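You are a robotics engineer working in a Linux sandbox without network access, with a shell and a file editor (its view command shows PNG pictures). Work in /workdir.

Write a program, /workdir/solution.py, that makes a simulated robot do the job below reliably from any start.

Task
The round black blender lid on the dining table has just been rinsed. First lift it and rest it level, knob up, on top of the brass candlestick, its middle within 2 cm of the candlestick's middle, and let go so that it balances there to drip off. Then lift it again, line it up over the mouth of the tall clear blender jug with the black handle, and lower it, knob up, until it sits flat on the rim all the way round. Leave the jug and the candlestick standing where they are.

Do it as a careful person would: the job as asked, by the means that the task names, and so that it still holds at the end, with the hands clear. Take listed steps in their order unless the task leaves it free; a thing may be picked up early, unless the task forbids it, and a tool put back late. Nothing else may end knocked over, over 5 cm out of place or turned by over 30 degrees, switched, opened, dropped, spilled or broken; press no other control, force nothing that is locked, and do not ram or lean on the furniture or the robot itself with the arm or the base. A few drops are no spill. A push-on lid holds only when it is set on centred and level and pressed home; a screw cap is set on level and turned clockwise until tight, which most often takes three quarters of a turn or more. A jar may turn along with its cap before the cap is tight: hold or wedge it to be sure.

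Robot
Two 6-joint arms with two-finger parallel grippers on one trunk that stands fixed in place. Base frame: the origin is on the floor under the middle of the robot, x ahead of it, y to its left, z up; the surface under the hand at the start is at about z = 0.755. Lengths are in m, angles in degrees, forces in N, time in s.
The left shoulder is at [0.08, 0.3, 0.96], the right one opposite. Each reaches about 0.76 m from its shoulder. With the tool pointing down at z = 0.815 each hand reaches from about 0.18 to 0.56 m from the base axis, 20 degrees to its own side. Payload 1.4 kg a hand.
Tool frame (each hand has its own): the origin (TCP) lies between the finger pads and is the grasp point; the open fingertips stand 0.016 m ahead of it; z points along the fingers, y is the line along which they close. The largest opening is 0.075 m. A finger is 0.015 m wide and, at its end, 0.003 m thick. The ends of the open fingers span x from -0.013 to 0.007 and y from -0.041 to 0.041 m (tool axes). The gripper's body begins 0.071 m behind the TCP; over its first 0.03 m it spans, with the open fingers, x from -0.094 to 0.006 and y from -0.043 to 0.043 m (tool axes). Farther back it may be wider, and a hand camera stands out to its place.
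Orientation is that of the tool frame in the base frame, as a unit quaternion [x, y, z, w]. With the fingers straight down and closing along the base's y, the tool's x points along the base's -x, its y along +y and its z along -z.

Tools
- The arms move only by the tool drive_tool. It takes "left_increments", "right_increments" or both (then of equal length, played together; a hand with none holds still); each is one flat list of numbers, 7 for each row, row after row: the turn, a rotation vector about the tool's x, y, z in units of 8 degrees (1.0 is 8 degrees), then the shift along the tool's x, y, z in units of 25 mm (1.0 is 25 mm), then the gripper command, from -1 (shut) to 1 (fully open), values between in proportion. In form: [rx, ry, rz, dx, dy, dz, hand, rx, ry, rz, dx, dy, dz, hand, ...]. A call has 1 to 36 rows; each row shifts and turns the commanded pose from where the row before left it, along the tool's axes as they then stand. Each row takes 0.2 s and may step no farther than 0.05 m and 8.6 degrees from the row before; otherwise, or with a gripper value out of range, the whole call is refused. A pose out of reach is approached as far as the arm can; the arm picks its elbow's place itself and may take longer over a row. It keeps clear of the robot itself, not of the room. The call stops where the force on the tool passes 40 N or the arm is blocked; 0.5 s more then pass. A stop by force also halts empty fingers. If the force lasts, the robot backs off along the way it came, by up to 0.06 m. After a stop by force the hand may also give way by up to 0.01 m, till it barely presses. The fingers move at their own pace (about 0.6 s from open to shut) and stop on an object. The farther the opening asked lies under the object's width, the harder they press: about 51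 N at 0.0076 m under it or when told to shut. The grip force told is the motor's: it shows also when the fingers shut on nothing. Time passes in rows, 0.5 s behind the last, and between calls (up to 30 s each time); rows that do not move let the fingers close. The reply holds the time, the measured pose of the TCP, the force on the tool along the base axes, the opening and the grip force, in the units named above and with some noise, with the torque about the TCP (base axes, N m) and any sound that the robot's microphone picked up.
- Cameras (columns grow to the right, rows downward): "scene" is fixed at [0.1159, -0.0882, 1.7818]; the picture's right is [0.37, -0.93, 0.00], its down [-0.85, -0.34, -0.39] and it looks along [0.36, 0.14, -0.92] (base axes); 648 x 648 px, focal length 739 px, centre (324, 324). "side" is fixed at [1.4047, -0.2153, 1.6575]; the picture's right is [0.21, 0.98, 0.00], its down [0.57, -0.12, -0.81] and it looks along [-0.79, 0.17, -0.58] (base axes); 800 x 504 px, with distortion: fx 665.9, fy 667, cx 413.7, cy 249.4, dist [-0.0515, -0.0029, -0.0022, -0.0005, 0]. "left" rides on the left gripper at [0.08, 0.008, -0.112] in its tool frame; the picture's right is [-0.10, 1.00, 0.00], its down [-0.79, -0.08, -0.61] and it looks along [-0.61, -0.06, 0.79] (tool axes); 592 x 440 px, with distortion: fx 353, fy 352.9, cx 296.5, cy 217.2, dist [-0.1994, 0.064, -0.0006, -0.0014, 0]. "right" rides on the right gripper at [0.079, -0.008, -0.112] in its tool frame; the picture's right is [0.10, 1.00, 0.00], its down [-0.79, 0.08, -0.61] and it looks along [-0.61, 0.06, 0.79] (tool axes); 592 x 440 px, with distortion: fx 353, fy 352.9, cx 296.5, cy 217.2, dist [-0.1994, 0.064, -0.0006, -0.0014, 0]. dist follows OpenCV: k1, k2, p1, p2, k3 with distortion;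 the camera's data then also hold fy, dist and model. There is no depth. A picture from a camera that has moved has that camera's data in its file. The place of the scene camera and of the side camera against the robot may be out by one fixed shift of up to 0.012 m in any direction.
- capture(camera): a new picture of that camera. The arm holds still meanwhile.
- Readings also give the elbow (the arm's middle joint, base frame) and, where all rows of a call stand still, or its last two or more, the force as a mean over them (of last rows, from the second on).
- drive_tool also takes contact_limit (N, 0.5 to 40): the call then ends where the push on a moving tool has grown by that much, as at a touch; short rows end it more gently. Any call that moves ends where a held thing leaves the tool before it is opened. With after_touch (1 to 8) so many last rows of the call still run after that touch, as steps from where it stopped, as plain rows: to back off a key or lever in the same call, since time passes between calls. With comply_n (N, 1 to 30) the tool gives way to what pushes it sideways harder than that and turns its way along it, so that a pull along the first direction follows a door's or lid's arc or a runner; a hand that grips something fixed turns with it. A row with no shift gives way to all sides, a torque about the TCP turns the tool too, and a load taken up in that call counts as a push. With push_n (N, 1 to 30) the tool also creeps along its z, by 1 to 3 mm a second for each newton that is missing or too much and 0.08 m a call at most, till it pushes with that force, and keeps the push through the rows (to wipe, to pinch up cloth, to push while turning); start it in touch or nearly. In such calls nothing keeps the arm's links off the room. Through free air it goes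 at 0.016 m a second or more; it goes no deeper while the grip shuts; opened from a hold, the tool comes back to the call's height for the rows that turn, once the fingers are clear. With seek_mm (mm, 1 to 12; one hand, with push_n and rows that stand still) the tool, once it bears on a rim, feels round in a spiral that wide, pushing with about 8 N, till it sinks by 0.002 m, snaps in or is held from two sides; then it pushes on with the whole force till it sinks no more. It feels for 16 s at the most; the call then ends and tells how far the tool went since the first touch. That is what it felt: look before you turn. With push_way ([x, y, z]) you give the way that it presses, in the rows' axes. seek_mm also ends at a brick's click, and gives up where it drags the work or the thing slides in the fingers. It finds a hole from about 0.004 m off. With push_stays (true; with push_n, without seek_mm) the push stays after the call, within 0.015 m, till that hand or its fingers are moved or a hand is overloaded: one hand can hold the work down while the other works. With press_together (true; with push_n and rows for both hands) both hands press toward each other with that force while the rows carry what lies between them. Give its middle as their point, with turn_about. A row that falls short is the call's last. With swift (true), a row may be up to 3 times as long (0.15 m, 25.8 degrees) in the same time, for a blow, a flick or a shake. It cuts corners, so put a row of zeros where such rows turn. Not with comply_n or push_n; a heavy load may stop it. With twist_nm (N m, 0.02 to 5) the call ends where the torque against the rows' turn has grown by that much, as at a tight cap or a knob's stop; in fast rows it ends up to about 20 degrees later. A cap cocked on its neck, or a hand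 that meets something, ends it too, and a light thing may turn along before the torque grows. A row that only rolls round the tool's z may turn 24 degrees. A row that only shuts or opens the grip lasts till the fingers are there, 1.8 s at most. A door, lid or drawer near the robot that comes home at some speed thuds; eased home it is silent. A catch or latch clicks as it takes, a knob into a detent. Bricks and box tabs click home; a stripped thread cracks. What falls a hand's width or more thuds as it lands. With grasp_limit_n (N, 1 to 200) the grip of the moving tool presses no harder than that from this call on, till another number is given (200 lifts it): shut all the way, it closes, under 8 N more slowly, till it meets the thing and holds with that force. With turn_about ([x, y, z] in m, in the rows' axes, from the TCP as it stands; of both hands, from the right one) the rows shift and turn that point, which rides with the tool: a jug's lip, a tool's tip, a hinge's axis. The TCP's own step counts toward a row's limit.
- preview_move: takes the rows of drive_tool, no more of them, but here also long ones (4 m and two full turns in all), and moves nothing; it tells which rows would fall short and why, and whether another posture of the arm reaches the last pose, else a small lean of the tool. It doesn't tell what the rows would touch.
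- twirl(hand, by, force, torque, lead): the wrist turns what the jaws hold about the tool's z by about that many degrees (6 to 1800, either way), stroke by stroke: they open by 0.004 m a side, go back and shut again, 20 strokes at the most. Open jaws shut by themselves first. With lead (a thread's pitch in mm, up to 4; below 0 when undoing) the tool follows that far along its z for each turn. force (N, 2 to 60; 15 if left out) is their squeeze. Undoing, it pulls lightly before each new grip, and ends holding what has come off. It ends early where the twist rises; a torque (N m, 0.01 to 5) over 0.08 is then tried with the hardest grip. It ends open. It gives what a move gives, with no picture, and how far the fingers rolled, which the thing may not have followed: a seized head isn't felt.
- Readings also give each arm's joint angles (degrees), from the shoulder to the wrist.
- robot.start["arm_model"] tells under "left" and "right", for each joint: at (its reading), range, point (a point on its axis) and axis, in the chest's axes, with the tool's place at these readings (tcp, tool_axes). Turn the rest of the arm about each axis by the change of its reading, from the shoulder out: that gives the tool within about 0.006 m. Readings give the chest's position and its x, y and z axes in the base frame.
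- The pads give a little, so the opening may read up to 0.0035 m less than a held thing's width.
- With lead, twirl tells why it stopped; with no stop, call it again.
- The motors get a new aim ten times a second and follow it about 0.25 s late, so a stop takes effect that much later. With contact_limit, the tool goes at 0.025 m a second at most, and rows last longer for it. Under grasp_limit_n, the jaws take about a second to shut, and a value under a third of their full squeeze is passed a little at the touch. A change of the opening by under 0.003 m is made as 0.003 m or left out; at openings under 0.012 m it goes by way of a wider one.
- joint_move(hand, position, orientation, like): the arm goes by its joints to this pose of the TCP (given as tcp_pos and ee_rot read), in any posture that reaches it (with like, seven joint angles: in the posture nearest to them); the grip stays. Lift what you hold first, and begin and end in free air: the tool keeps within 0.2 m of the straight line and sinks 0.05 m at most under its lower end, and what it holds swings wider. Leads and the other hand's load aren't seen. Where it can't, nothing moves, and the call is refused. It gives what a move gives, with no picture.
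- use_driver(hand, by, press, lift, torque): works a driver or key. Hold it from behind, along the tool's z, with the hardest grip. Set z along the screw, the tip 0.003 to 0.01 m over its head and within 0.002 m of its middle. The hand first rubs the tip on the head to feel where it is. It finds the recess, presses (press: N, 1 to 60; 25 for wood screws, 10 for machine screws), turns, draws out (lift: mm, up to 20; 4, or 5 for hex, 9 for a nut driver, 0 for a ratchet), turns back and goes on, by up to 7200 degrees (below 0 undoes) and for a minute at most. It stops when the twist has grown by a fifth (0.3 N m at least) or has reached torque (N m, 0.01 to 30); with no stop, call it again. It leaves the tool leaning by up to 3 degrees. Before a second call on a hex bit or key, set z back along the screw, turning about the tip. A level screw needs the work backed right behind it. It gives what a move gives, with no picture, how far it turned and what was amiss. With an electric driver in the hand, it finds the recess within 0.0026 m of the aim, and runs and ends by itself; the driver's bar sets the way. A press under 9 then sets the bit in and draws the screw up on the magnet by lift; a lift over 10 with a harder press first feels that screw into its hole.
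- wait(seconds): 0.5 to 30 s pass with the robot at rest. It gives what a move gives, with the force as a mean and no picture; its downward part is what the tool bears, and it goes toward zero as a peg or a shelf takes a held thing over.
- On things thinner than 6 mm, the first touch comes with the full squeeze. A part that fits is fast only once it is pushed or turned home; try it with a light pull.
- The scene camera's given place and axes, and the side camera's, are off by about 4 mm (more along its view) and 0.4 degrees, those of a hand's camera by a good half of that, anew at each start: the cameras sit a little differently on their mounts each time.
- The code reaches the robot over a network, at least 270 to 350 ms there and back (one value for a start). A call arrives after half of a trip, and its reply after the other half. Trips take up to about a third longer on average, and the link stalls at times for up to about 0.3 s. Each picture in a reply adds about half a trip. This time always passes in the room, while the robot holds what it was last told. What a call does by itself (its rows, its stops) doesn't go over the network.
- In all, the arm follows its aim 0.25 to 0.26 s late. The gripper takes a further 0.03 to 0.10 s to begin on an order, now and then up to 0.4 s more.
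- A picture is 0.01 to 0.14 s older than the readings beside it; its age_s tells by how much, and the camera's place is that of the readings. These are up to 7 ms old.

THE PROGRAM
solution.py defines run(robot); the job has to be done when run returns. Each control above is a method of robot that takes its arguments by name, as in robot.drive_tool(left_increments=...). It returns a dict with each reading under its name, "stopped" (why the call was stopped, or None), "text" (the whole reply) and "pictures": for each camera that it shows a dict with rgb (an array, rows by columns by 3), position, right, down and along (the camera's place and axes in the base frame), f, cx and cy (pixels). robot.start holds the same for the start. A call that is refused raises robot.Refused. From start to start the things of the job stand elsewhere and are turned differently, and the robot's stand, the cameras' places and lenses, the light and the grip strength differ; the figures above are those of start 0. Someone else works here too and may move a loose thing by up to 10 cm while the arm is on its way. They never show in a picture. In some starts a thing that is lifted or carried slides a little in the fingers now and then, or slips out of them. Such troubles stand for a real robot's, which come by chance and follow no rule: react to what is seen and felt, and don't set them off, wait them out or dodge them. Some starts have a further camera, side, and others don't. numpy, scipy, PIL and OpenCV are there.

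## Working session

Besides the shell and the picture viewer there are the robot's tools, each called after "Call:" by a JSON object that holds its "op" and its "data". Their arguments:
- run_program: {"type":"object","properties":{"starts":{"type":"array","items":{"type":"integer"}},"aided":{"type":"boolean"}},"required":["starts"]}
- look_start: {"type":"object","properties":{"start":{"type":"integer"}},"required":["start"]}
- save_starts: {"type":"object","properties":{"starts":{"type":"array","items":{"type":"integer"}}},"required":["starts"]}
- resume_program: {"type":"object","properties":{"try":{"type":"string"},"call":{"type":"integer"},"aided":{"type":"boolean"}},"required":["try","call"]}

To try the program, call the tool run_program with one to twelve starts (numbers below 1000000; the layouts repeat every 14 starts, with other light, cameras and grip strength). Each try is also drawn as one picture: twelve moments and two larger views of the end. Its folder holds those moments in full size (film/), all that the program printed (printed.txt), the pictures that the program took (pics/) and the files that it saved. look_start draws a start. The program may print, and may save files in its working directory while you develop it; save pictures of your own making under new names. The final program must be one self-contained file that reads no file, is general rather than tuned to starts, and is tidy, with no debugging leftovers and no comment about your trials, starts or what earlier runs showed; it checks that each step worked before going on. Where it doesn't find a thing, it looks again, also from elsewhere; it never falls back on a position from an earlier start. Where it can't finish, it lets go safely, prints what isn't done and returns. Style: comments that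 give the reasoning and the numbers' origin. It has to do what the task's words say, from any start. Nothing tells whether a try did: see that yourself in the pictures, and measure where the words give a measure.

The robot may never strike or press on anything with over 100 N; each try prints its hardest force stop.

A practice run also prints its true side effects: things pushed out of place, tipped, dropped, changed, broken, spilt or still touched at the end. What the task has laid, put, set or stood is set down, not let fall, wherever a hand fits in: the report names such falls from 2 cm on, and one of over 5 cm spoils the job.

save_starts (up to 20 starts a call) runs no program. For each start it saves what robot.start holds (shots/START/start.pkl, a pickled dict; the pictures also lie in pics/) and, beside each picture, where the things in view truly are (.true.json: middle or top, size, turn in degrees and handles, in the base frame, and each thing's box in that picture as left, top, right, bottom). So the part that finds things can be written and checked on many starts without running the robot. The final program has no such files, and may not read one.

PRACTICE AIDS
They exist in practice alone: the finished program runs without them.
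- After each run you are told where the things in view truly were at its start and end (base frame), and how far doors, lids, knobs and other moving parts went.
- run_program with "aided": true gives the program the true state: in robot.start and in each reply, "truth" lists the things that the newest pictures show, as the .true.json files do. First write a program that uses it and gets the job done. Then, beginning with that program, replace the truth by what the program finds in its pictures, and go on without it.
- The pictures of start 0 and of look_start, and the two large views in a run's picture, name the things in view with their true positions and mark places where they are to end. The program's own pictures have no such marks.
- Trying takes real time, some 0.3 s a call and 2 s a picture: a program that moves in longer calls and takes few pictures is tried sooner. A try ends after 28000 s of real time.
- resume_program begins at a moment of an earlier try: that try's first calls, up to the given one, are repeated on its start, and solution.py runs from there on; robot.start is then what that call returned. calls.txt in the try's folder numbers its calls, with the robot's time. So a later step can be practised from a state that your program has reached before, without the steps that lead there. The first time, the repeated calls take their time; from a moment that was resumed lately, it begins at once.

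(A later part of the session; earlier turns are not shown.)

```bash
cd /workdir && ls && ls src && wc -l src/* && cat build.sh && cat src/a_head.py src/b_vision.py
```

```text
__pycache__
aided.py
build.sh
cal.py
common.py
data.py
devhead.py
fcal.py
fing.py
fitplay.py
fits.pkl
jl.py
kin.py
lidfits.pkl
m0.png
m1.png
moves.pkl
o0.txt
o1.txt
pics
runs
shots
show.py
solution.py
src
src_v1
src_v2
start0
stickviews.pkl
t1.py
t10.py
t11.py
t12.py
t13.py
t14.py
t15.py
t16.py
t17.py
t18.py
t19.py
t2.py
t20.py
t21.py
t22.py
t23.py
t24.py
t25.py
t26.py
t27.py
t28.py
t29.py
t3.py
t4.py
t5.py
t6.py
t7.py
t8.py
t9.py
tomo_jug.pkl
tomo_stick.pkl
v1.py
v2.py
vis.py
a_head.py
aided_task.py
b_vision.py
c_arm.py
d_plan.py
dev_log.py
e_eyes.py
f_job.py
z_dev.py
   34 src/a_head.py
   89 src/aided_task.py
  336 src/b_vision.py
  163 src/c_arm.py
  123 src/d_plan.py
   24 src/dev_log.py
  136 src/e_eyes.py
  391 src/f_job.py
   57 src/z_dev.py
 1353 total
#!/bin/bash
# build.sh dev [fault file] | final
cd /workdir/src
if [ "$1" = dev ]; then cat a_head.py b_vision.py c_arm.py d_plan.py e_eyes.py f_job.py dev_log.py z_dev.py $2 > ../solution.py
else cat a_head.py b_vision.py c_arm.py d_plan.py e_eyes.py f_job.py | grep -v '#DEV$' > ../solution.py; fi
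python -m py_compile ../solution.py && wc -l ../solution.py
"""Rest the blender lid on the brass candlestick, then seat it on the blender jug."""
import copy
import itertools

import cv2
import numpy as np
from scipy.linalg import block_diag
from scipy.spatial.transform import Rotation

UP = np.array([0.0, 0.0, 1.0])
TABLE = 0.755  # height of the table top, from the task


def turn(vector):
    """Rotation matrix of a rotation vector in radians."""
    return cv2.Rodrigues(np.asarray(vector, float))[0]


def turn_vector(matrix):
    return Rotation.from_matrix(matrix).as_rotvec()


def unit(vector):
    return vector / np.linalg.norm(vector)


def heading(degrees):
    return np.array([np.cos(np.radians(degrees)), np.sin(np.radians(degrees)), 0.0])


def tool_axes(yaw, tilt):
    """Tool with level jaws whose fingers lean from straight down toward yaw."""
    return Rotation.from_euler("ZY", [yaw, -tilt], degrees=True).as_matrix() @ np.diag([-1.0, 1.0, -1.0])


# ---------------------------------------------------------------- shapes

class Turned:
    """A shape turned on a lathe: its profile (radius, height) in mm from the foot upward.

    Rings are circles that show as a line even where they are no outline.
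    Above the height solid the shape is clear glass and hides nothing.
    """

    def __init__(self, profile, rings=(), solid=np.inf):
        self.profile = np.array([(0, profile[0][1]), *profile, (0, profile[-1][1])]) / 1000
        self.rings = np.reshape(rings, (-1, 2)) / 1000
        self.radius, self.height = self.profile.max(axis=0)
        self.solid = min(solid / 1000, self.height)

    def lines(self, eye, spacing):
        """Points and directions of the lines seen from eye, in the shape's own frame."""
        distance, towards = np.hypot(*eye[:2]), np.arctan2(eye[1], eye[0])
        steps = np.diff(self.profile, axis=0)
        normals = steps[:, ::-1] * [1, -1]
        points, directions = [], []

        def add_circle(r, z, faces=None):
            count = int(2 * np.pi * r / spacing) + 4
            angles = np.arange(count) * 2 * np.pi / count
            if faces is not None:  # an edge is an outline where just one of its two faces is seen
                seen = [nr * (distance * np.cos(angles) - r) + nz * (eye[2] - z) > 0 for nr, nz in faces]
                angles = angles[seen[0] != seen[1]]
            cos, sin = np.cos(angles + towards), np.sin(angles + towards)
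            points.append(np.c_[r * cos, r * sin, np.full(len(cos), z)])
            directions.append(np.c_[-sin, cos, np.zeros(len(cos))])

        for r, z in self.rings:
            add_circle(r, z)
        for i, (r, z) in enumerate(self.profile[1:-1], 1):
            convex = steps[i] @ normals[i - 1] < 0
            if convex and not (self.rings == (r, z)).all(axis=1).any():
                add_circle(r, z, normals[i - 1:i + 1])
        for (r, z), (dr, dz), (nr, nz) in zip(self.profile, steps, normals):
            count = round(np.hypot(dr, dz) / spacing)
            cosine = (r * nr - nz * (eye[2] - z)) / (nr * distance) if nr else 1
            if abs(cosine) < 1 and count:  # the two lines along which the view grazes this cone
                for angle in (towards + np.arccos(cosine), towards - np.arccos(cosine)):
                    out = np.array([np.cos(angle), np.sin(angle), 0])
                    along = dr * out + dz * UP
                    points.append(r * out + z * UP + np.outer((np.arange(count) + 0.5) / count, along))
                    directions.append(np.tile(unit(along), (count, 1)))
        points, directions = np.vstack(points), np.vstack(directions)
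        rays = eye - points
        rays /= np.linalg.norm(rays, axis=1)[:, None]
        probes = points[:, None] + np.geomspace(0.002, 2 * self.radius, 24)[:, None] * rays[:, None]
        heights = probes[..., 2]
        radii = np.interp(heights, self.profile[1:-1, 1], self.profile[1:-1, 0])
        inside = (heights > 2e-4) & (heights < self.solid - 2e-4) & (np.hypot(*probes.T[:2]).T < radii - 4e-4)
        return points[~inside.any(axis=1)], directions[~inside.any(axis=1)]


class Fingers:
    """The edges of the open fingers that stand out against the room in a hand's camera (tool frame, mm)."""

    def __init__(self, corners):
        self.corners = np.array(corners) / 1000

    def lines(self, eye, spacing):
        points, directions = [], []
        for side in (-1, 1):
            corners = self.corners * [1, side, 1]
            for start, step in zip(corners, np.diff(corners, axis=0)):
                count = round(np.linalg.norm(step) / spacing) + 1
                points.append(start + np.outer((np.arange(count) + 0.5) / count, step))
                directions.append(np.tile(unit(step), (count, 1)))
        return np.vstack(points), np.vstack(directions)


LID = Turned([(60.3, 0), (63.5, 12), (71.3, 12.2), (72, 13.4), (72, 21.1), (70.3, 23.2), (22.9, 26.7),
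              (24.3, 32), (24.2, 35.2), (21.1, 37.5), (8, 39)], rings=[(70.3, 23.2), (22.9, 26.7), (21.1, 37.5)])
STICK = Turned([(36, 0), (36, 4.6), (11.8, 14), (6.5, 29), (11.6, 39.7), (6.5, 49), (13.2, 61), (13.7, 85)],
               rings=[(36, 4.6), (11.6, 39.7), (13.7, 85)])
JUG = Turned([(50.8, 0), (51, 31.5), (58.5, 50), (61.5, 63), (68, 205)],
             rings=[(29.5, 28), (51, 31.5), (68, 205)], solid=28)
FINGERS = Fingers([(-37.7, 37.5, -31.3), (-17.4, 37.5, 1.2), (-5.1, 37.5, 15), (5.1, 37.5, 15.3), (6.2, 39.8, 14.9),
                   (7.5, 43.7, -13.7), (9.2, 46.9, -26.3)])


# ---------------------------------------------------------------- seeing

LOOSE = (0.03, 0.03, 0.03, 8, 8, 0.01)  # a turned shape's spin cannot be seen, so it is held
STANDING = (0.03, 0.03, 0.0002, 0.02, 0.02, 0.01)
FIXED = (1e-7,) * 6


class Placed:
    """Something with an estimated pose, and the doubt about the first guess at that pose.

    doubt holds standard deviations: m along three axes (the base's unless given), then degrees about the base's.
    """

    def __init__(self, pos, rot, doubt):
        self.place(pos, rot, doubt)

    def place(self, pos, rot, doubt, axes=np.eye(3)):
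        self.pos, self.rot, self.doubt = np.array(pos, float), np.array(rot, float), doubt
        self.guess = self.pos, self.rot
        self.stiffness = block_diag(axes.T / np.square(doubt[:3]) @ axes, np.diag(np.radians(doubt[3:]) ** -2))

    def move(self, step):
        self.pos, self.rot = self.pos + step[:3], turn(step[3:]) @ self.rot

    def drift(self):
        return np.r_[self.pos - self.guess[0], turn_vector(self.rot @ self.guess[1].T)]


class Thing(Placed):
    """A shape at a place: pos is the middle of its foot."""

    def __init__(self, shape, pos, doubt, rot=np.eye(3)):
        super().__init__(pos, rot, doubt)
        self.shape = shape

    def tilt(self):
        return np.degrees(np.arccos(min(1.0, self.rot[2, 2])))

    def lean(self):
        """The shortest turn from upright to this thing's axis."""
        axis = np.cross(UP, self.rot[:, 2])
        return turn(axis / max(np.linalg.norm(axis), 1e-9) * np.radians(self.tilt()))

    def hull(self, grown):
        """Points round the shape, grown on all sides."""
        middle = self.shape.height / 2
        points = [(r + grown) * heading(angle) + (z + grown * np.sign(z - middle)) * UP
                  for r, z in self.shape.profile for angle in range(0, 360, 20)]
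        return self.pos + np.array(points) @ self.rot.T


class Camera(Placed):
    """The camera of a picture. The columns of rot are the picture's right, down and along."""

    def __init__(self, picture, doubt):
        axes = np.array([picture["right"], picture["down"], picture["along"]]).T
        super().__init__(picture["position"], Rotation.from_matrix(axes).as_matrix(), doubt)
        self.focal = np.array([picture["f"], picture.get("fy", picture["f"])])
        self.centre = np.array([picture["cx"], picture["cy"]])
        self.dist = picture.get("dist", np.zeros(5))

    def pixels(self, points):
        local = (points - self.pos) @ self.rot
        flat = local[..., :2] / np.maximum(local[..., 2:], 1e-3)
        x, y = flat[..., 0], flat[..., 1]
        k1, k2, p1, p2, k3 = self.dist
        r2 = x * x + y * y
        bent = flat * (1 + r2 * (k1 + r2 * (k2 + r2 * k3)))[..., None]
        bent += np.stack([2 * p1 * x * y + p2 * (r2 + 2 * x * x), p1 * (r2 + 2 * y * y) + 2 * p2 * x * y], -1)
        return bent * self.focal + self.centre

    def slopes(self, points):
        """How far each point's pixel moves per metre along x, y and z (points by 2 by 3)."""
        at = self.pixels(points)
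        return np.stack([(self.pixels(points + 1e-5 * axis) - at) / 1e-5 for axis in np.eye(3)], axis=-1)


class View:
    """A picture with its edges, and what may hide things in it."""

    def __init__(self, rgb, camera):
        self.rgb, self.camera = np.asarray(rgb, np.float32), camera
        self.covered = np.zeros(self.rgb.shape[:2], np.uint8)  # pixels that are known to show something nearer
        # Brightness, flattened toward white, and two colour ratios: neither shadows on the wood
        # nor highlights on the lid change the ratios, and the glass shows as a loss of colour.
        red, green, blue = cv2.GaussianBlur(self.rgb, (0, 0), 0.7).transpose(2, 0, 1)
        bright = (red + green + blue) / 3
        colours = np.dstack([300 * bright / (bright + 120), 100 * (red - green) / (bright + 40),
                             100 * ((red + green) / 2 - blue) / (bright + 40)])
        self.dx, self.dy = (cv2.Sobel(colours, cv2.CV_32F, *order, scale=1 / 8) for order in ((1, 0), (0, 1)))
        xx, xy, yy = ((a * b).sum(axis=2) for a, b in ((self.dx, self.dx), (self.dx, self.dy), (self.dy, self.dy)))
        # An edge counts in full once it is well above the picture's grain (its flattest quarter).
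        self.faint = 1 + 2 * np.sqrt(np.percentile(xx + yy, 25))
        field = np.dstack([xx - yy, 2 * xy]) / (xx + yy + self.faint ** 2)[..., None]
        self.field = cv2.GaussianBlur(field, (0, 0), 1.3)  # edge directions, as doubled angles

    def pinned(self, point=UP, along=1e-7, across=1e-7):
        """The same view with a camera of its own, which adjust may only shift so far along and across its ray to point."""
        view, camera = copy.copy(self), copy.copy(self.camera)
        camera.place(camera.pos, camera.rot, (along, across, across, *FIXED[3:]), np.linalg.svd([point - camera.pos])[2])
        view.camera = camera
        return view

    def coarser(self, shrink):
        """The same view, pinned, with pixels so many times as large."""
        if shrink <= 1:
            return self.pinned()
        camera = self.pinned().camera
        camera.focal, camera.centre = camera.focal / shrink, (camera.centre + 0.5) / shrink - 0.5
        rgb, covered = (cv2.resize(image, None, fx=1 / shrink, fy=1 / shrink, interpolation=cv2.INTER_AREA)
                        for image in (self.rgb, self.covered))
        view = View(rgb, camera)
        view.covered = covered
        return view

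    def without(self, *hulls):
        """The same view, blind to what lies behind these clouds of points."""
        view = copy.copy(self)
        view.covered = self.covered.copy()
        for corners in hulls:
            outline = cv2.convexHull(self.camera.pixels(corners).round().astype(np.int32))
            cv2.fillConvexPoly(view.covered, outline, 1)
            cv2.polylines(view.covered, [outline], True, 1, 5)
        return view

    def outline(self, thing, spacing=3):
        """Visible points on a thing's lines, about so many pixels apart: in space, in the picture, and their normals."""
        camera = self.camera
        eye = (camera.pos - thing.pos) @ thing.rot
        points, directions = thing.shape.lines(eye, spacing * np.linalg.norm(eye) / camera.focal[0])
        points, directions = thing.pos + points @ thing.rot.T, directions @ thing.rot.T
        at = camera.pixels(points)
        along = (camera.pixels(points + 1e-4 * directions) - at) / 1e-4
        speed = np.linalg.norm(along, axis=1)
        reach = np.linalg.norm(points - camera.pos, axis=1)
        height, width = self.covered.shape
        # Lines that run nearly along the ray crowd into a few pixels and tell nothing.
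        keep = (speed * reach > 0.2 * camera.focal[0]) & (at > 3).all(axis=1) & (at < (width - 4, height - 4)).all(axis=1)
        column, row = np.clip(at.round(), 0, (width - 1, height - 1)).astype(int).T
        keep &= (self.covered[row, column] == 0) | (reach < 0.125)  # the fingers are no nearer than that
        return points[keep], at[keep], along[keep, ::-1] * [1, -1] / speed[keep, None]

    def edges(self, at, normals, spread):
        """For each point: how far along its normal the best edge lies, and how good it is (0 to 1)."""
        offsets = np.arange(-2.5 * spread - 1, 2.5 * spread + 1.1, 0.5)
        tangents = normals[:, ::-1] * [1, -1]
        dx = dy = 0
        for aside in (-1.2, 0, 1.2):
            probes = (at + aside * tangents)[:, None] + offsets[:, None] * normals[:, None]
            dx, dy = dx + sample(self.dx, probes) / 3, dy + sample(self.dy, probes) / 3
        across, along = (((dx * d[:, :1, None] + dy * d[:, 1:, None]) ** 2).sum(axis=2) for d in (normals, tangents))
        strength = np.sqrt(across)
        before, middle, after = strength[:, :-2], strength[:, 1:-1], strength[:, 2:]
        good = (across / (across + 8 * along + self.faint ** 2))[:, 1:-1] * ((middle >= before) & (middle > after))
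        best = np.argmax(good * middle ** 0.3 * np.exp(-0.5 * (offsets[1:-1] / (1.5 * spread)) ** 2), axis=1)
        before, middle, after, good = (a[np.arange(len(at)), best] for a in (before, middle, after, good))
        between = 0.25 * (after - before) / np.maximum(2 * middle - before - after, 1e-6)
        return offsets[1:-1][best] + np.clip(between, -0.25, 0.25), good

    def support(self, thing):
        """The share of a thing's visible lines that lies on edges; it counts for less if little is visible."""
        _, at, normals = self.outline(thing)
        if len(at) < 15:
            return 0.0
        offsets, good = self.edges(at, normals, 1.0)
        return np.sum(good * np.exp(-0.5 * (offsets / 0.9) ** 2)) / (len(at) + 10)


def sample(image, at):
    at = at.astype(np.float32)
    return cv2.remap(image, at[..., 0], at[..., 1], cv2.INTER_LINEAR, borderMode=cv2.BORDER_REPLICATE)


def adjust(pairs, spreads=(3, 2, 1.5, 1, 1, 0.8, 0.8)):
    """Move cameras and things, within their doubts, until each (view, thing) pair's lines lie on its edges.

    Each round looks for edges within about its spread (pixels) and takes one least-squares step.
    """
    poses = list({id(pose): pose for view, thing in pairs for pose in (view.camera, thing)}.values())
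    slot = {id(pose): slice(6 * i, 6 * i + 6) for i, pose in enumerate(poses)}
    prior = block_diag(*(pose.stiffness for pose in poses))
    for spread in spreads:
        normal = prior.copy()
        pull = -prior @ np.concatenate([pose.drift() for pose in poses])
        for view, thing in pairs:
            points, at, normals = view.outline(thing)
            if len(points) < 15:
                continue
            offsets, good = view.edges(at, normals, spread)
            # Neighbours share their errors, so a whole outline counts as some 30 points of 0.4 pixel each.
            weights = good ** 2 / (1 + (offsets / spread) ** 2) ** 2 * min(1, 30 / len(points)) / 0.4 ** 2
            slope = np.einsum("ni,nij->nj", normals, view.camera.slopes(points))
            jacobian = np.zeros((len(points), len(prior)))
            jacobian[:, slot[id(thing)]] = np.c_[slope, np.cross(points - thing.pos, slope)]
            jacobian[:, slot[id(view.camera)]] = -np.c_[slope, np.cross(points - view.camera.pos, slope)]
            normal += jacobian.T @ (weights[:, None] * jacobian)
            pull += jacobian.T @ (weights * offsets)
        step = np.linalg.solve(normal, pull)
        for pose in poses:
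            pose.move(step[slot[id(pose)]])


def slide(view, guess, reach):
    """Slide a guess by up to reach to where its lines best fit the edges. Returns (score, thing).

    What stands on something slides along the table. Anything else swings round the
    camera, since a hand camera's direction is known much less well than its place.
    """
    camera, thing = view.camera, copy.copy(guess)
    points, at, normals = view.outline(guess, 5)
    if len(points) < 12:
        return 0.0, thing
    ray, standing = guess.pos - camera.pos, guess.doubt[2] < 0.001
    axes = np.eye(3)[:2] if standing else np.linalg.svd([ray])[2][1:] / np.linalg.norm(ray)
    motions = axes if standing else np.cross(axes, points[:, None] - camera.pos)
    step = 2 * np.linalg.norm(ray) / camera.focal[0]  # two pixels
    line = step * np.arange(-int(reach / step) - 1, int(reach / step) + 2)
    shifts = np.stack(np.meshgrid(line, line), axis=-1).reshape(-1, 2)
    field = sample(view.field, at[:, None] + shifts @ (motions @ camera.slopes(points).transpose(0, 2, 1)))
    nx, ny = normals.T
    scores = (nx * nx - ny * ny) @ field[..., 0] + 2 * nx * ny @ field[..., 1]
    best = shifts[scores.argmax()] @ axes
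    thing.move(np.r_[best, 0, 0, 0] if standing else np.r_[turn(best) @ ray - ray, best])
    thing.guess = thing.pos, thing.rot
    return scores.max() / (len(points) + 10), thing


def match(view, guesses, reach, tries=5):
    """Slide each guess into place and refine the best ones. Returns distinct (support, thing) pairs, best first."""
    # A thing that is near is first sought in a coarser picture, where it is some 100 pixels wide.
    width = 2 * guesses[0].shape.radius * view.camera.focal[0] / np.linalg.norm(guesses[0].pos - view.camera.pos)
    fine, coarse = view.coarser(width / 200), view.coarser(width / 100)
    found = []
    for _, thing in sorted((slide(coarse, guess, reach) for guess in guesses), key=lambda entry: -entry[0])[:tries]:
        adjust([(coarse, thing)], (3, 3, 2, 1.5))
        adjust([(fine, thing)])
        found.append((fine.support(thing), thing))
    found.sort(key=lambda entry: -entry[0])
    at = view.camera.pixels(np.array([thing.pos for _, thing in found]))
    return [entry for i, entry in enumerate(found) if (np.linalg.norm(at[:i] - at[i], axis=1) > 3).all()]


def around(view, shape, pos, rot, depths, rolls, pitches):
    """Guesses around an expected pose: nearer and farther, and leaning to either side and to and fro."""
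    middle = pos + rot[:, 2] * shape.height / 2
    ray = unit(middle - view.camera.pos)
    guesses = []
    for farther, roll, pitch in itertools.product(depths, rolls, pitches):
        leant = turn(np.radians(roll * ray + pitch * unit(np.cross(ray, UP)))) @ rot
        guesses.append(Thing(shape, middle + farther * ray - leant[:, 2] * shape.height / 2, LOOSE, leant))
    return guesses
```

```bash
cd /workdir && cat src/e_eyes.py
```

```text
# ---------------------------------------------------------------- finding and measuring

SURE = 0.38  # support that tells a true outline (0.45 and more) from a chance one (0.3 or so)
SEAT = {STICK: STICK.height, JUG: JUG.height - 0.012}  # where the lid's foot ends; its plug is 12 mm long
# Where to seek things: the part of the table that an arm reaches, beyond the robot's own round foot.
SPOTS = [np.array([x, y, TABLE]) for x in np.arange(0.38, 0.8, 0.1) for y in np.arange(-0.45, 0.5, 0.1)]
# The middle line of the jug's handle: distance from the jug's axis, and height.
HANDLE = np.array([(80, 183), (90, 183), (100, 182), (109, 176), (113, 165), (113, 150), (113, 130),
                   (113, 110), (110, 90), (100, 80)]) / 1000


class Eyes:
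    """Takes pictures and turns them into views."""

    def __init__(self, robot, arms):
        self.robot, self.arms, self.mounts = robot, arms, {}
        for arm in arms:
            # A hand's camera sits a little off its given place; the fingers in its picture show how.
            picture = robot.start["pictures"][arm.hand]
            camera = Camera(picture, (0.002, 0.002, 0.002, 0.25, 0.25, 0.25))
            fingers = Thing(FINGERS, arm.pos, FIXED, arm.rot)
            adjust([(View(picture["rgb"], camera), fingers)], (6, 4, 3, 2, 1.5, 1, 1))
            self.mounts[arm] = arm.rot.T @ (camera.pos - arm.pos), arm.rot.T @ camera.rot

    def hand_view(self, arm):
        picture = self.robot.capture(camera=arm.hand)["pictures"][arm.hand]
        camera = Camera(picture, FIXED)
        camera.place(arm.pos + arm.rot @ self.mounts[arm][0], arm.rot @ self.mounts[arm][1], FIXED)
        return View(picture["rgb"], camera).without(*arm.hulls()[:3])

    def fixed_view(self, name="scene"):
        picture = self.robot.capture(camera=name)["pictures"][name]
        return View(picture["rgb"], Camera(picture, FIXED))

    def lid_from(self, arm, pos, rot, reach):
        """The lid near an expected pose as the arm's own camera sees it, or None."""
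        view = self.hand_view(arm)
        guesses = around(view, LID, pos, rot, reach * np.linspace(-0.5, 0.5, 5), (-4, 0, 4), (-4, 0, 4))
        support, lid = match(view, guesses, reach, 8)[0]
        self.last = support, view, lid  #DEV
        return lid if support > SURE else None


def find_standing(view, shape, spots, reach=0.052, bar=SURE):
    """The shape standing upright within reach of one of the spots, in a fixed camera's view, or None."""
    support, thing = match(view, [Thing(shape, spot, STANDING) for spot in spots], reach)[0]
    find_standing.last = support, thing  #DEV
    return thing if support > bar else None


def handle_bearings(view, jug):
    """Directions from the jug's axis, in degrees, in which a dark band may be its handle."""
    bearings, contrasts = np.arange(0, 360, 4), []
    for bearing in bearings:
        line = jug.pos + HANDLE[:, :1] * heading(bearing) + HANDLE[:, 1:] * UP
        across = np.array([-0.016, -0.003, 0.003, 0.016])[:, None] * heading(bearing + 90)  # it is 18 mm thick
        light = np.log(sample(view.rgb, view.camera.pixels(line[:, None] + across))[..., 0] + 10)
        contrasts.append(np.mean(light[:, [0, 3]].min(axis=1) - light[:, 1:3].min(axis=1)))
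    # Where no direction stands out, many are kept, and the jug gets a wide berth all round.
    return bearings[contrasts >= max(contrasts) - max(0.12, max(contrasts) / 4)]


def highest(lid):
    """Height of the highest point on the lower edge of the lid's plug."""
    return lid.pos[2] + LID.profile[1, 0] * np.sin(np.radians(lid.tilt()))


class Gauge:
    """Measures the lid against its target, in the frame of the scene camera.

    The free hand's camera, which looks from the side, shows height, tilt and sideways offset.
    It shows distance poorly, and the scene camera's view from above makes up for that.
    """

    def __init__(self, eyes, watcher, target):
        self.eyes, self.watcher = eyes, watcher
        self.target = Thing(target.shape, target.pos, FIXED)
        self.seat = target.pos + SEAT[target.shape] * UP
        self.station = None  # the pose of the watcher's camera

    def is_home(self, lid):
        """Whether the plug is down all round. Heights are measured to some 2 mm; on the jug's rim it is 12 mm up."""
        return highest(lid) < self.seat[2] + 0.007

    def side_view(self, lid):
        """A view from the watcher whose camera is placed by the target in it, or None."""
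        view, target = self.eyes.hand_view(self.watcher), self.target
        camera = view.camera
        as_read = camera.pos, camera.rot
        if self.station:
            # A still arm only creeps, and the first picture showed the most of the target.
            camera.place(*self.station, (0.0006, 0.0006, 0.0006, 0.2, 0.2, 0.2))
            uncovered = view.without(lid.hull(0.004))
            adjust([(uncovered, target)])
            if uncovered.support(target) > 0.3:
                return view
            camera.place(*as_read, FIXED)  # the play in the wrist has let the hand swing
        guesses = around(view, target.shape, target.pos, np.eye(3), np.linspace(-0.03, 0.03, 5), range(-6, 7, 3), (-2, 2))
        support, seen = match(view, guesses, 0.08, 8)[0]
        self.found = support  #DEV
        if support < SURE:
            return None
        # The target stands upright, and in the direction in which the scene camera found it.
        ray, due = seen.lean().T @ (seen.pos - camera.pos), target.pos - camera.pos
        righting = turn(UP * (np.arctan2(due[1], due[0]) - np.arctan2(ray[1], ray[0]))) @ seen.lean().T
        camera.place(target.pos + righting @ (camera.pos - seen.pos), righting @ camera.rot, FIXED)
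        self.station = camera.pos, camera.rot
        return view

    def measure(self, expected, reach, shift):
        """The lid within reach of where it is expected, or None unless both cameras agree on it.

        shift leads from this frame to the arms' readings, if the lid is just where it is expected.
        """
        side = self.side_view(expected)
        if side is None:
            return None
        above, fits = self.eyes.fixed_view(), []
        hulls = [hull - shift - expected.pos for arm in self.eyes.arms for hull in arm.hulls()]
        guesses = around(side, LID, expected.pos, expected.rot, (-reach / 2, 0, reach / 2), (-5, -2.5, 0, 2.5, 5), (-3, 3))
        for _, seen in match(side, guesses, reach, 15)[:2]:
            ray = unit(seen.pos - side.camera.pos)
            nearest = seen.pos + ray * (ray @ (expected.pos - seen.pos))
            for farther in np.linspace(-reach, reach, 2 * round(reach / 0.007) + 1):
                lid = Thing(LID, nearest + farther * ray, LOOSE, seen.rot)
                # Each camera is tied to the target well across its line of sight, but poorly along it.
                views = (side.pinned(lid.pos, 0.004, 0.0007),
                         above.pinned(lid.pos, 0.012, 0.0015).without(*(lid.pos + hull for hull in hulls)))
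                adjust([(view, lid) for view in views], (4, 3, 2, 1.5, 1, 0.8))
                fits.append(([view.support(lid) for view in views], lid))
                lid.views = views  #DEV
        supports, lid = max(fits, key=lambda fit: sum(fit[0]))
        self.last = supports, sorted([(round(sum(f[0]),2)) for f in fits if np.linalg.norm(f[1].pos-lid.pos)>.004])[-1:], *lid.views, lid  #DEV
        return lid if min(supports) > 0.3 else None
```

```bash
cd /workdir && cat src/f_job.py
```

```text
# ---------------------------------------------------------------- the job

NAMES = {LID: "lid", STICK: "candlestick", JUG: "jug"}
# Per target: the height to look at, the camera's distances and the hand's tilts that show lid and target whole.
WATCH = {STICK: (0.895, (0.30, 0.34, 0.38), (45, 35)), JUG: (0.93, (0.36, 0.40, 0.44), (38, 46, 30))}
LOW = 0.008  # the lid is lined up this far over its target
# Where the lid may be laid down to change hands: in front of the robot, well in from the table's edge.
MIDWAY = [np.array([x, y, TABLE]) for x in (0.45, 0.50, 0.55) for y in np.arange(-0.2, 0.21, 0.04)]


class Setback(Exception):
    """A step did not work. The job goes on from a new look at the table."""


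class Job:
    """Carries the lid from wherever it is found to its next place, until it sits on the jug."""

    def __init__(self, robot):
        self.robot = robot
        self.arms = [Arm(robot, "left"), Arm(robot, "right")]
        self.eyes = Eyes(robot, self.arms)
        self.things = {}  # where each shape was last seen, in the scene camera's frame
        self.handle = []  # the directions in which the jug's handle may point
        self.under = None  # the shape that the lid rests on; None for the table
        self.shift = np.zeros(3)  # from the scene camera's frame to the arms' readings, learnt at each grasp
        self.reaching = None  # the arm whose fingers are at the lid
        self.taken = None  # while the lid is held: where it lay, by that arm's readings
        self.in_hand = None  # and its pose in the tool frame
        self.used_yaws = {STICK: [], JUG: []}  # directions from which a line-up was watched before
        self.dripped = self.seated = False
        self.problem = "the lid does not stay where it is put"

    def run(self):
        """Two carries do the job; up to twelve are begun. The last rounds only clear the hands and look."""
        for begun in range(15):
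            try:
                self.clear_hands()
                self.survey()
                self.dripped |= self.rests_on(STICK, 0.02)
                self.seated &= self.rests_on(JUG, 0.012)
                if self.seated or begun >= 12:
                    return
                self.move_lid()
            except (Setback, self.robot.Refused) as setback:
                self.problem = str(setback)

    # ------------------------------------------------------------ where things are

    def survey(self):
        """Find the lid, on the table or on top of one of the other two, and then those."""
        view = self.eyes.fixed_view()
        tops = {shape: self.things[shape].pos + SEAT[shape] * UP for shape in SEAT if shape in self.things}
        lid = self.locate(view, LID, SPOTS + list(tops.values()))
        self.under = next((shape for shape, top in tops.items() if abs(lid.pos[2] - top[2]) < 0.01), None)
        for shape in SEAT:
            if shape is not self.under:  # the lid hides what it rests on
                self.locate(view, shape, SPOTS)

    def rests_on(self, shape, within):
        return self.under is shape and np.linalg.norm((self.things[LID].pos - self.things[shape].pos)[:2]) < within

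    def locate(self, view, shape, spots):
        thing = find_standing(view, shape, spots)
        if thing is None:
            for rough in self.look_elsewhere(shape, spots):
                # Seen from elsewhere, a fainter outline at that spot will do; the lid is seen again up close anyway.
                view = self.eyes.fixed_view()
                thing = find_standing(view, shape, [rough], 0.06, 0.28)
                if thing is None and shape is LID:
                    thing = Thing(LID, rough, STANDING)
                if thing:
                    break
            else:
                raise Setback(f"the {NAMES[shape]} is not to be seen")
        self.note(view, thing)
        return thing

    def note(self, view, thing):
        self.things[thing.shape] = thing
        if thing.shape is JUG:
            self.handle = handle_bearings(view, thing)

    def look_elsewhere(self, shape, spots):
        """Yield rough places of a thing as the side camera, if there is one, and the raised hands see it."""
        if "side" in self.robot.start["pictures"]:
            thing = find_standing(self.eyes.fixed_view("side"), shape, spots)
            if thing:
                yield thing.pos
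        for arm in self.arms:
            pos = np.array([0.30, 0.6 * arm.shoulder[1], 1.10])  # 0.1 m over the jug with its lid
            self.travel(arm, pos, tool_axes(arm.bearing([0.6, pos[1] / 2]), 15))
            view = self.eyes.hand_view(arm)
            self.rest(arm)
            guesses = [guess for spot in spots for guess in around(view, shape, spot, np.eye(3), (-0.05, 0, 0.05), [0], [0])]
            support, thing = match(view, guesses, 0.06, 12)[0]
            if support > SURE:
                rough = view.camera.pos + thing.lean().T @ (thing.pos - view.camera.pos)
                yield np.r_[rough[:2], min(spots, key=lambda spot: np.linalg.norm(spot - rough))[2]]

    def look_again(self, shapes):
        """Update the places of those shapes that the scene camera now finds elsewhere. Returns whether there were any."""
        view, moved = self.eyes.fixed_view(), False
        for shape in shapes:
            old = self.things[shape]
            spots = [old.pos + [x, y, 0] for x, y in itertools.product((-0.08, 0, 0.08), repeat=2)]
            # An arm may hide the thing now, so only a clear sight of it elsewhere counts.
            new = shape is not self.under and find_standing(view, shape, spots, 0.042, max(0.45, view.support(old)))
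            if new and np.linalg.norm(new.pos - old.pos) > 0.005:
                self.note(view, new)
                moved = True
        return moved

    def posts(self, with_lid=True):
        """Upright cylinders (x, y, radius, top) round the things that stand about, in the arms' frame."""
        posts = [(*thing.pos[:2], shape.radius, thing.pos[2] + shape.height) for shape, thing in self.things.items()
                 if shape is not LID or (with_lid and not self.taken)]
        posts += [(*(self.things[JUG].pos + 0.098 * heading(bearing))[:2], 0.025, TABLE + 0.19) for bearing in self.handle]
        return np.reshape(posts, (-1, 4)) + [*self.shift[:2], 0, 0]

    # ------------------------------------------------------------ moves

    def other(self, arm):
        return self.arms[arm is self.arms[0]]

    def other_balls(self, arm):
        """Balls that cover the other arm, and the lid if that holds it."""
        other = self.other(arm)
        lid = [LID_BALLS + [*other.pos, 0]] if other.loaded else []
        return np.vstack([other.balls(other.q), *lid])

    def route(self, arm, pos, rot):
        return find_route(arm, pos, rot, self.posts(), self.other_balls(arm))

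    def travel(self, arm, pos, rot):
        """Go to a pose round whatever is in the way."""
        self.go(arm, self.route(arm, pos, rot))

    def step(self, arm, *poses, touching=False):
        """Go a short way through these poses, straight and slowly."""
        self.go(arm, arm.path(poses, 0.012), touching)

    @staticmethod
    def go(arm, path, touching=False):
        if path is None:
            raise Setback(f"the {arm.hand} arm has no clear way")
        stopped = arm.follow(path, touching)
        if stopped:
            raise Setback(stopped)

    def rise(self, arm, height):
        """Go straight up by height, or as much of it as is within reach."""
        paths = (arm.path([(arm.pos + share * height * UP, arm.rot)], 0.012) for share in (1, 0.6, 0.3, 0))
        self.go(arm, next(filter(None, paths), None))

    def rest(self, arm):
        """Put an arm beside the table's near corner, where it hides nothing from the scene camera."""
        pos = np.array([0.27, 0.45 * np.sign(arm.shoulder[1]), 0.98])
        if np.linalg.norm(arm.pos - pos) > 0.03:
            self.travel(arm, pos, tool_axes(arm.bearing(pos), 30))

    def clear_hands(self):
        """Bring both hands to rest, empty. A lid that is still held goes back to where it was taken."""
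        arm = self.reaching or self.arms[0]
        self.rest(self.other(arm))
        if self.taken and arm.grips_knob():
            self.rise(arm, 0.04)
            self.lay(arm, self.taken.pos, self.taken.rot, 0.002)
        if self.reaching:
            self.let_go(arm)
        self.rest(arm)

    # ------------------------------------------------------------ choosing the next carry

    def move_lid(self):
        """Take the lid to the first of its next places that one arm can take it to."""
        for shape, foot in self.next_places():
            plan = self.plan(self.things[LID].pos, foot)
            if plan:
                break
        else:
            raise Setback("no arm reaches both the lid and its next place")
        arm, tilt, take_yaw, leave_yaw = plan
        self.pick(arm, take_yaw, tilt)
        self.look_again(SEAT)
        rot = turn(np.radians(leave_yaw - take_yaw) * UP) @ self.taken.rot
        if shape is None:
            self.lay(arm, foot + self.shift, rot, 0.006)
            self.let_go(arm)
        else:
            gauge = self.set_down(arm, self.things[shape], rot)
            self.let_go(arm)
            self.seated = shape is JUG and self.sits_flat(arm, gauge)

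    def next_places(self):
        """Yield (what it would rest on, place of its foot): the lid's goal, then places on the way there.

        A far jug is reached only with fingers so flat that they cannot take the lid from the table;
        a lid that has fallen back there then goes by way of the candlestick again.
        """
        jug, stick = (self.things[shape].pos + shape.height * UP for shape in (JUG, STICK))
        if self.dripped:
            yield JUG, jug
        if not (self.dripped and self.under is STICK):
            yield STICK, stick
        posts = self.posts(with_lid=False)
        for spot in sorted(MIDWAY, key=lambda spot: np.linalg.norm(spot - stick)):
            room = np.linalg.norm(posts[:, :2] - (spot + self.shift)[:2], axis=1) - posts[:, 2] - LID.radius
            if self.under is None and room.min() > MARGIN and self.plan(spot, stick):
                yield None, spot

    def plan(self, start, end):
        """An arm, its tilt and its directions at both ends for a carry of the lid; None if nothing fits.

        The tilt has to be the same at both ends to keep the lid level. More tilt gives more reach,
        but brings the hand's camera nearer to the table.
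        """
        arms, posts = sorted(self.arms, key=lambda arm: np.linalg.norm(start - arm.shoulder)), self.posts(with_lid=False)
        for margin, tilt, arm in itertools.product((0.03, 0.02, 0.01), range(38, 76, 3), arms):
            take_yaw, leave_yaw = (free_yaw(arm, foot + self.shift, tilt, margin, posts, self.other_balls(arm))
                                   for foot in (start, end))
            if None not in (take_yaw, leave_yaw):
                return arm, tilt, take_yaw, leave_yaw
        return None

    # ------------------------------------------------------------ taking the lid and leaving it

    def pick(self, arm, yaw, tilt):
        """Grip the lid by its knob and lift it."""
        foot = self.things[LID].pos + self.shift
        pos, rot = grasp_pose(foot, yaw, tilt)
        self.travel(arm, pos + standoff(yaw, tilt), rot)
        if self.look_again(NAMES):
            raise Setback("things keep being moved")
        self.reaching = arm
        lid = self.home_in(arm, foot)
        if np.linalg.norm(lid.pos - self.things[LID].pos) < 0.04:  # any more, and it has been moved
            self.shift = lid.pos - self.things[LID].pos
        self.taken, self.in_hand, arm.loaded = lid, arm.to_tool(lid), True
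        arm.set_grip(0.6, 0.4, 0.2, -1)  # slowly up to the knob, then the full squeeze
        if not arm.grips_knob():
            raise Setback("the fingers missed the knob")
        self.rise(arm, 0.04)
        self.check_hold(arm)

    def home_in(self, arm, foot):
        """Steer the open fingers round the knob by the hand's own camera. Returns the lid as it then sees it."""
        lid = self.eyes.lid_from(arm, foot, np.eye(3), 0.05)
        for _ in range(9):
            if lid is None:
                raise Setback("the lid is not where it was seen")
            # The wrist's play turns all that its camera sees. The lid lies level, so its lean tells by how much.
            up, righting = lid.rot[:, 2], lid.lean().T
            ahead = unit(np.cross(arm.rot[:, 1], up))
            height = grasp_height(np.degrees(np.arccos(-arm.rot[:, 2] @ up)))
            way = righting @ (lid.pos + height * up - BEHIND * ahead - arm.pos)
            aside, above = np.linalg.norm(way[:2]), -way[2]
            if aside < 0.003 and -0.0025 < above < 0.003:
                return lid
            # Down by stages: 30 mm up the fingertips clear the knob, 10 mm up they are level with its top.
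            stage = 0.03 if aside > 0.008 or above > 0.045 else 0.01 if aside > 0.003 or above > 0.018 else 0
            roll = np.clip(arm.rot[:, 1] @ up, -0.1, 0.1) if stage else 0  # the jaws are set level on the way
            way += stage * UP
            self.step(arm, (arm.pos + way, turn(-roll * ahead) @ arm.rot))
            lid = self.eyes.lid_from(arm, lid.pos + way - lid.lean() @ way, lid.rot, 0.018)
        raise Setback("the fingers do not settle round the knob")

    def held(self, arm):
        """The held lid's place and axes by the arm's readings."""
        return arm.pos + arm.rot @ self.in_hand[0], arm.rot @ self.in_hand[1]

    def tool_for(self, pos, rot):
        """The tool's pose that gives the held lid this place and these axes."""
        rot = rot @ self.in_hand[1].T
        return pos - rot @ self.in_hand[0], rot

    def check_hold(self, arm):
        """See that the lid is in the fingers, and how it lies there now: it may have slid."""
        lid = self.eyes.lid_from(arm, *self.held(arm), 0.015)
        if lid is None:
            raise Setback("the lid slipped in the fingers")
        self.in_hand = arm.to_tool(lid)

    def lay(self, arm, pos, rot, deeper):
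        """Set the lid down by the arm's readings alone, aiming deeper by as much as they may be off."""
        self.travel(arm, *self.tool_for(pos + HOVER * UP, rot))
        for height in (0.025, 0.012):
            self.step(arm, self.tool_for(pos + height * UP, rot))
        self.step(arm, self.tool_for(pos - deeper * UP, rot), touching=True)
        self.step(arm, (arm.pos, arm.rot), touching=True)  # aim where the hand has got to, so that it stops pressing

    def let_go(self, arm):
        """Open the fingers slowly, lift them off the knob and draw them back."""
        if self.taken:
            self.things[LID] = Thing(LID, self.held(arm)[0] - self.shift, STANDING)
            arm.set_grip(0.2, 0.4, 0.6, 0.8, 1, 1)
        self.taken, self.reaching, arm.loaded = None, None, False
        self.rise(arm, 0.028)
        path = self.route(arm, arm.pos + 0.015 * UP - 0.1 * unit(arm.rot[:, 2] * [1, 1, 0]), arm.rot)
        if path:
            self.go(arm, path)

    # ------------------------------------------------------------ setting the lid on its target

    def set_down(self, arm, target, rot):
        """Carry the lid over its target and lower it home under the free hand's eye. Returns the gauge."""
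        aim, gauge = target.pos + target.shape.height * UP, None
        self.travel(arm, *self.tool_for(aim + self.shift + HOVER * UP, rot))
        for _ in range(5):
            gauge = gauge or self.watch(arm, target)
            self.check_hold(arm)
            lid = self.line_up(arm, gauge, aim)
            lid = lid and self.lower(arm, gauge, lid, aim)
            if lid and gauge.is_home(lid):
                return gauge
            if lid is None:
                gauge = None
            elif lid.tilt() > 2:  # the plug has caught on the rim, and leans away from where it did
                aim = aim + 0.003 * unit(lid.rot[:, 2] * [1, 1, 0])
            self.rise(arm, aim[2] + HOVER + self.shift[2] - self.held(arm)[0][2])
        raise Setback(f"the lid does not go home on the {NAMES[target.shape]}")

    def watch(self, holder, target):
        """Bring the free hand to where it sees lid and target from the side, by choice from a new direction."""
        watcher, (height, distances, tilts) = self.other(holder), WATCH[target.shape]
        aim, used = np.r_[(target.pos + self.shift)[:2], height], self.used_yaws[target.shape]
        poses = viewpoints(watcher, aim, distances, tilts, holder, self.posts(), self.other_balls(watcher))
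        poses.sort(key=lambda pose: sum(abs(pose[0] - yaw) < 15 for yaw in used))
        for yaw, pos, rot in poses[:8]:
            path = self.route(watcher, pos, rot)
            if path:
                used.append(yaw)
                self.go(watcher, path)
                return Gauge(self.eyes, watcher, target)
        raise Setback(f"the free hand cannot get a view of the {NAMES[target.shape]}")

    def measure(self, arm, gauge, expected, reach=0.014):
        """The held lid as the gauge finds it, or None."""
        held = self.held(arm)[0]
        lid = gauge.measure(expected, reach, held - expected.pos)
        if lid:
            self.shift = held - lid.pos
        return lid

    def line_up(self, arm, gauge, aim):
        """Bring the lid level and just over the point aim. Returns it as last measured, or None if sight is lost."""
        lid = self.measure(arm, gauge, Thing(LID, aim + HOVER * UP, LOOSE), 0.03)
        for done in range(12):
            if lid is None:
                break
            aside, gap = np.linalg.norm((lid.pos - aim)[:2]), lid.pos[2] - aim[2]
            # The plug has 4 mm of play in the mouth; the arm's smallest steps scatter by about 1 mm.
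            if gap < LOW + 0.004 and aside < 0.001 + 0.0002 * done and lid.tilt() < 1.5 + 0.15 * done:
                return lid
            goal = aim + max(LOW if aside < 0.006 and lid.tilt() < 4 else 0.02, gap - 0.02) * UP
            righting = lid.lean().T if lid.tilt() > 1 else np.eye(3)
            pos, rot = self.tool_for(goal + self.shift, righting @ self.held(arm)[1])
            # Each move ends going down, so that friction holds the joints back the same way every time.
            self.step(arm, (np.r_[pos[:2], max(arm.pos[2], pos[2] + 0.012)], rot), (pos, rot))
            lid = self.measure(arm, gauge, Thing(LID, self.held(arm)[0] - self.shift, LOOSE, righting @ lid.rot))
        return None

    def lower(self, arm, gauge, lid, aim):
        """Lower the lid until it bears on something. Returns it as last measured, or None if sight is lost."""
        for _ in range(4):
            # The last step aims 2 mm too deep; the soft arm then just hands the weight over.
            due = max(gauge.seat[2] - 0.002, lid.pos[2] - 0.015)
            self.step(arm, self.tool_for(np.r_[aim[:2], due] + self.shift, self.held(arm)[1]), touching=True)
            lid = self.measure(arm, gauge, Thing(LID, self.held(arm)[0] - self.shift, LOOSE, lid.rot))
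            if lid is None or (due < gauge.seat[2] and gauge.is_home(lid)) or highest(lid) > due + 0.008:
                break
        return lid

    def sits_flat(self, arm, gauge):
        """Whether the lid lies level on the jug. With its plug caught on the rim it leans by 5 degrees (12 mm in 130)."""
        for again in range(3):
            if again:
                gauge = self.watch(arm, gauge.target)
            lid = gauge.measure(Thing(LID, gauge.seat, LOOSE), 0.014, self.shift)
            if lid:
                return lid.tilt() < 3
        return False


def run(robot):
    job = Job(robot)
    job.run()
    if not job.seated:
        missing = "seated on the jug" if job.dripped else "rested on the candlestick or seated on the jug"
        print(f"Not done: the lid has not been {missing} ({job.problem}).")
```

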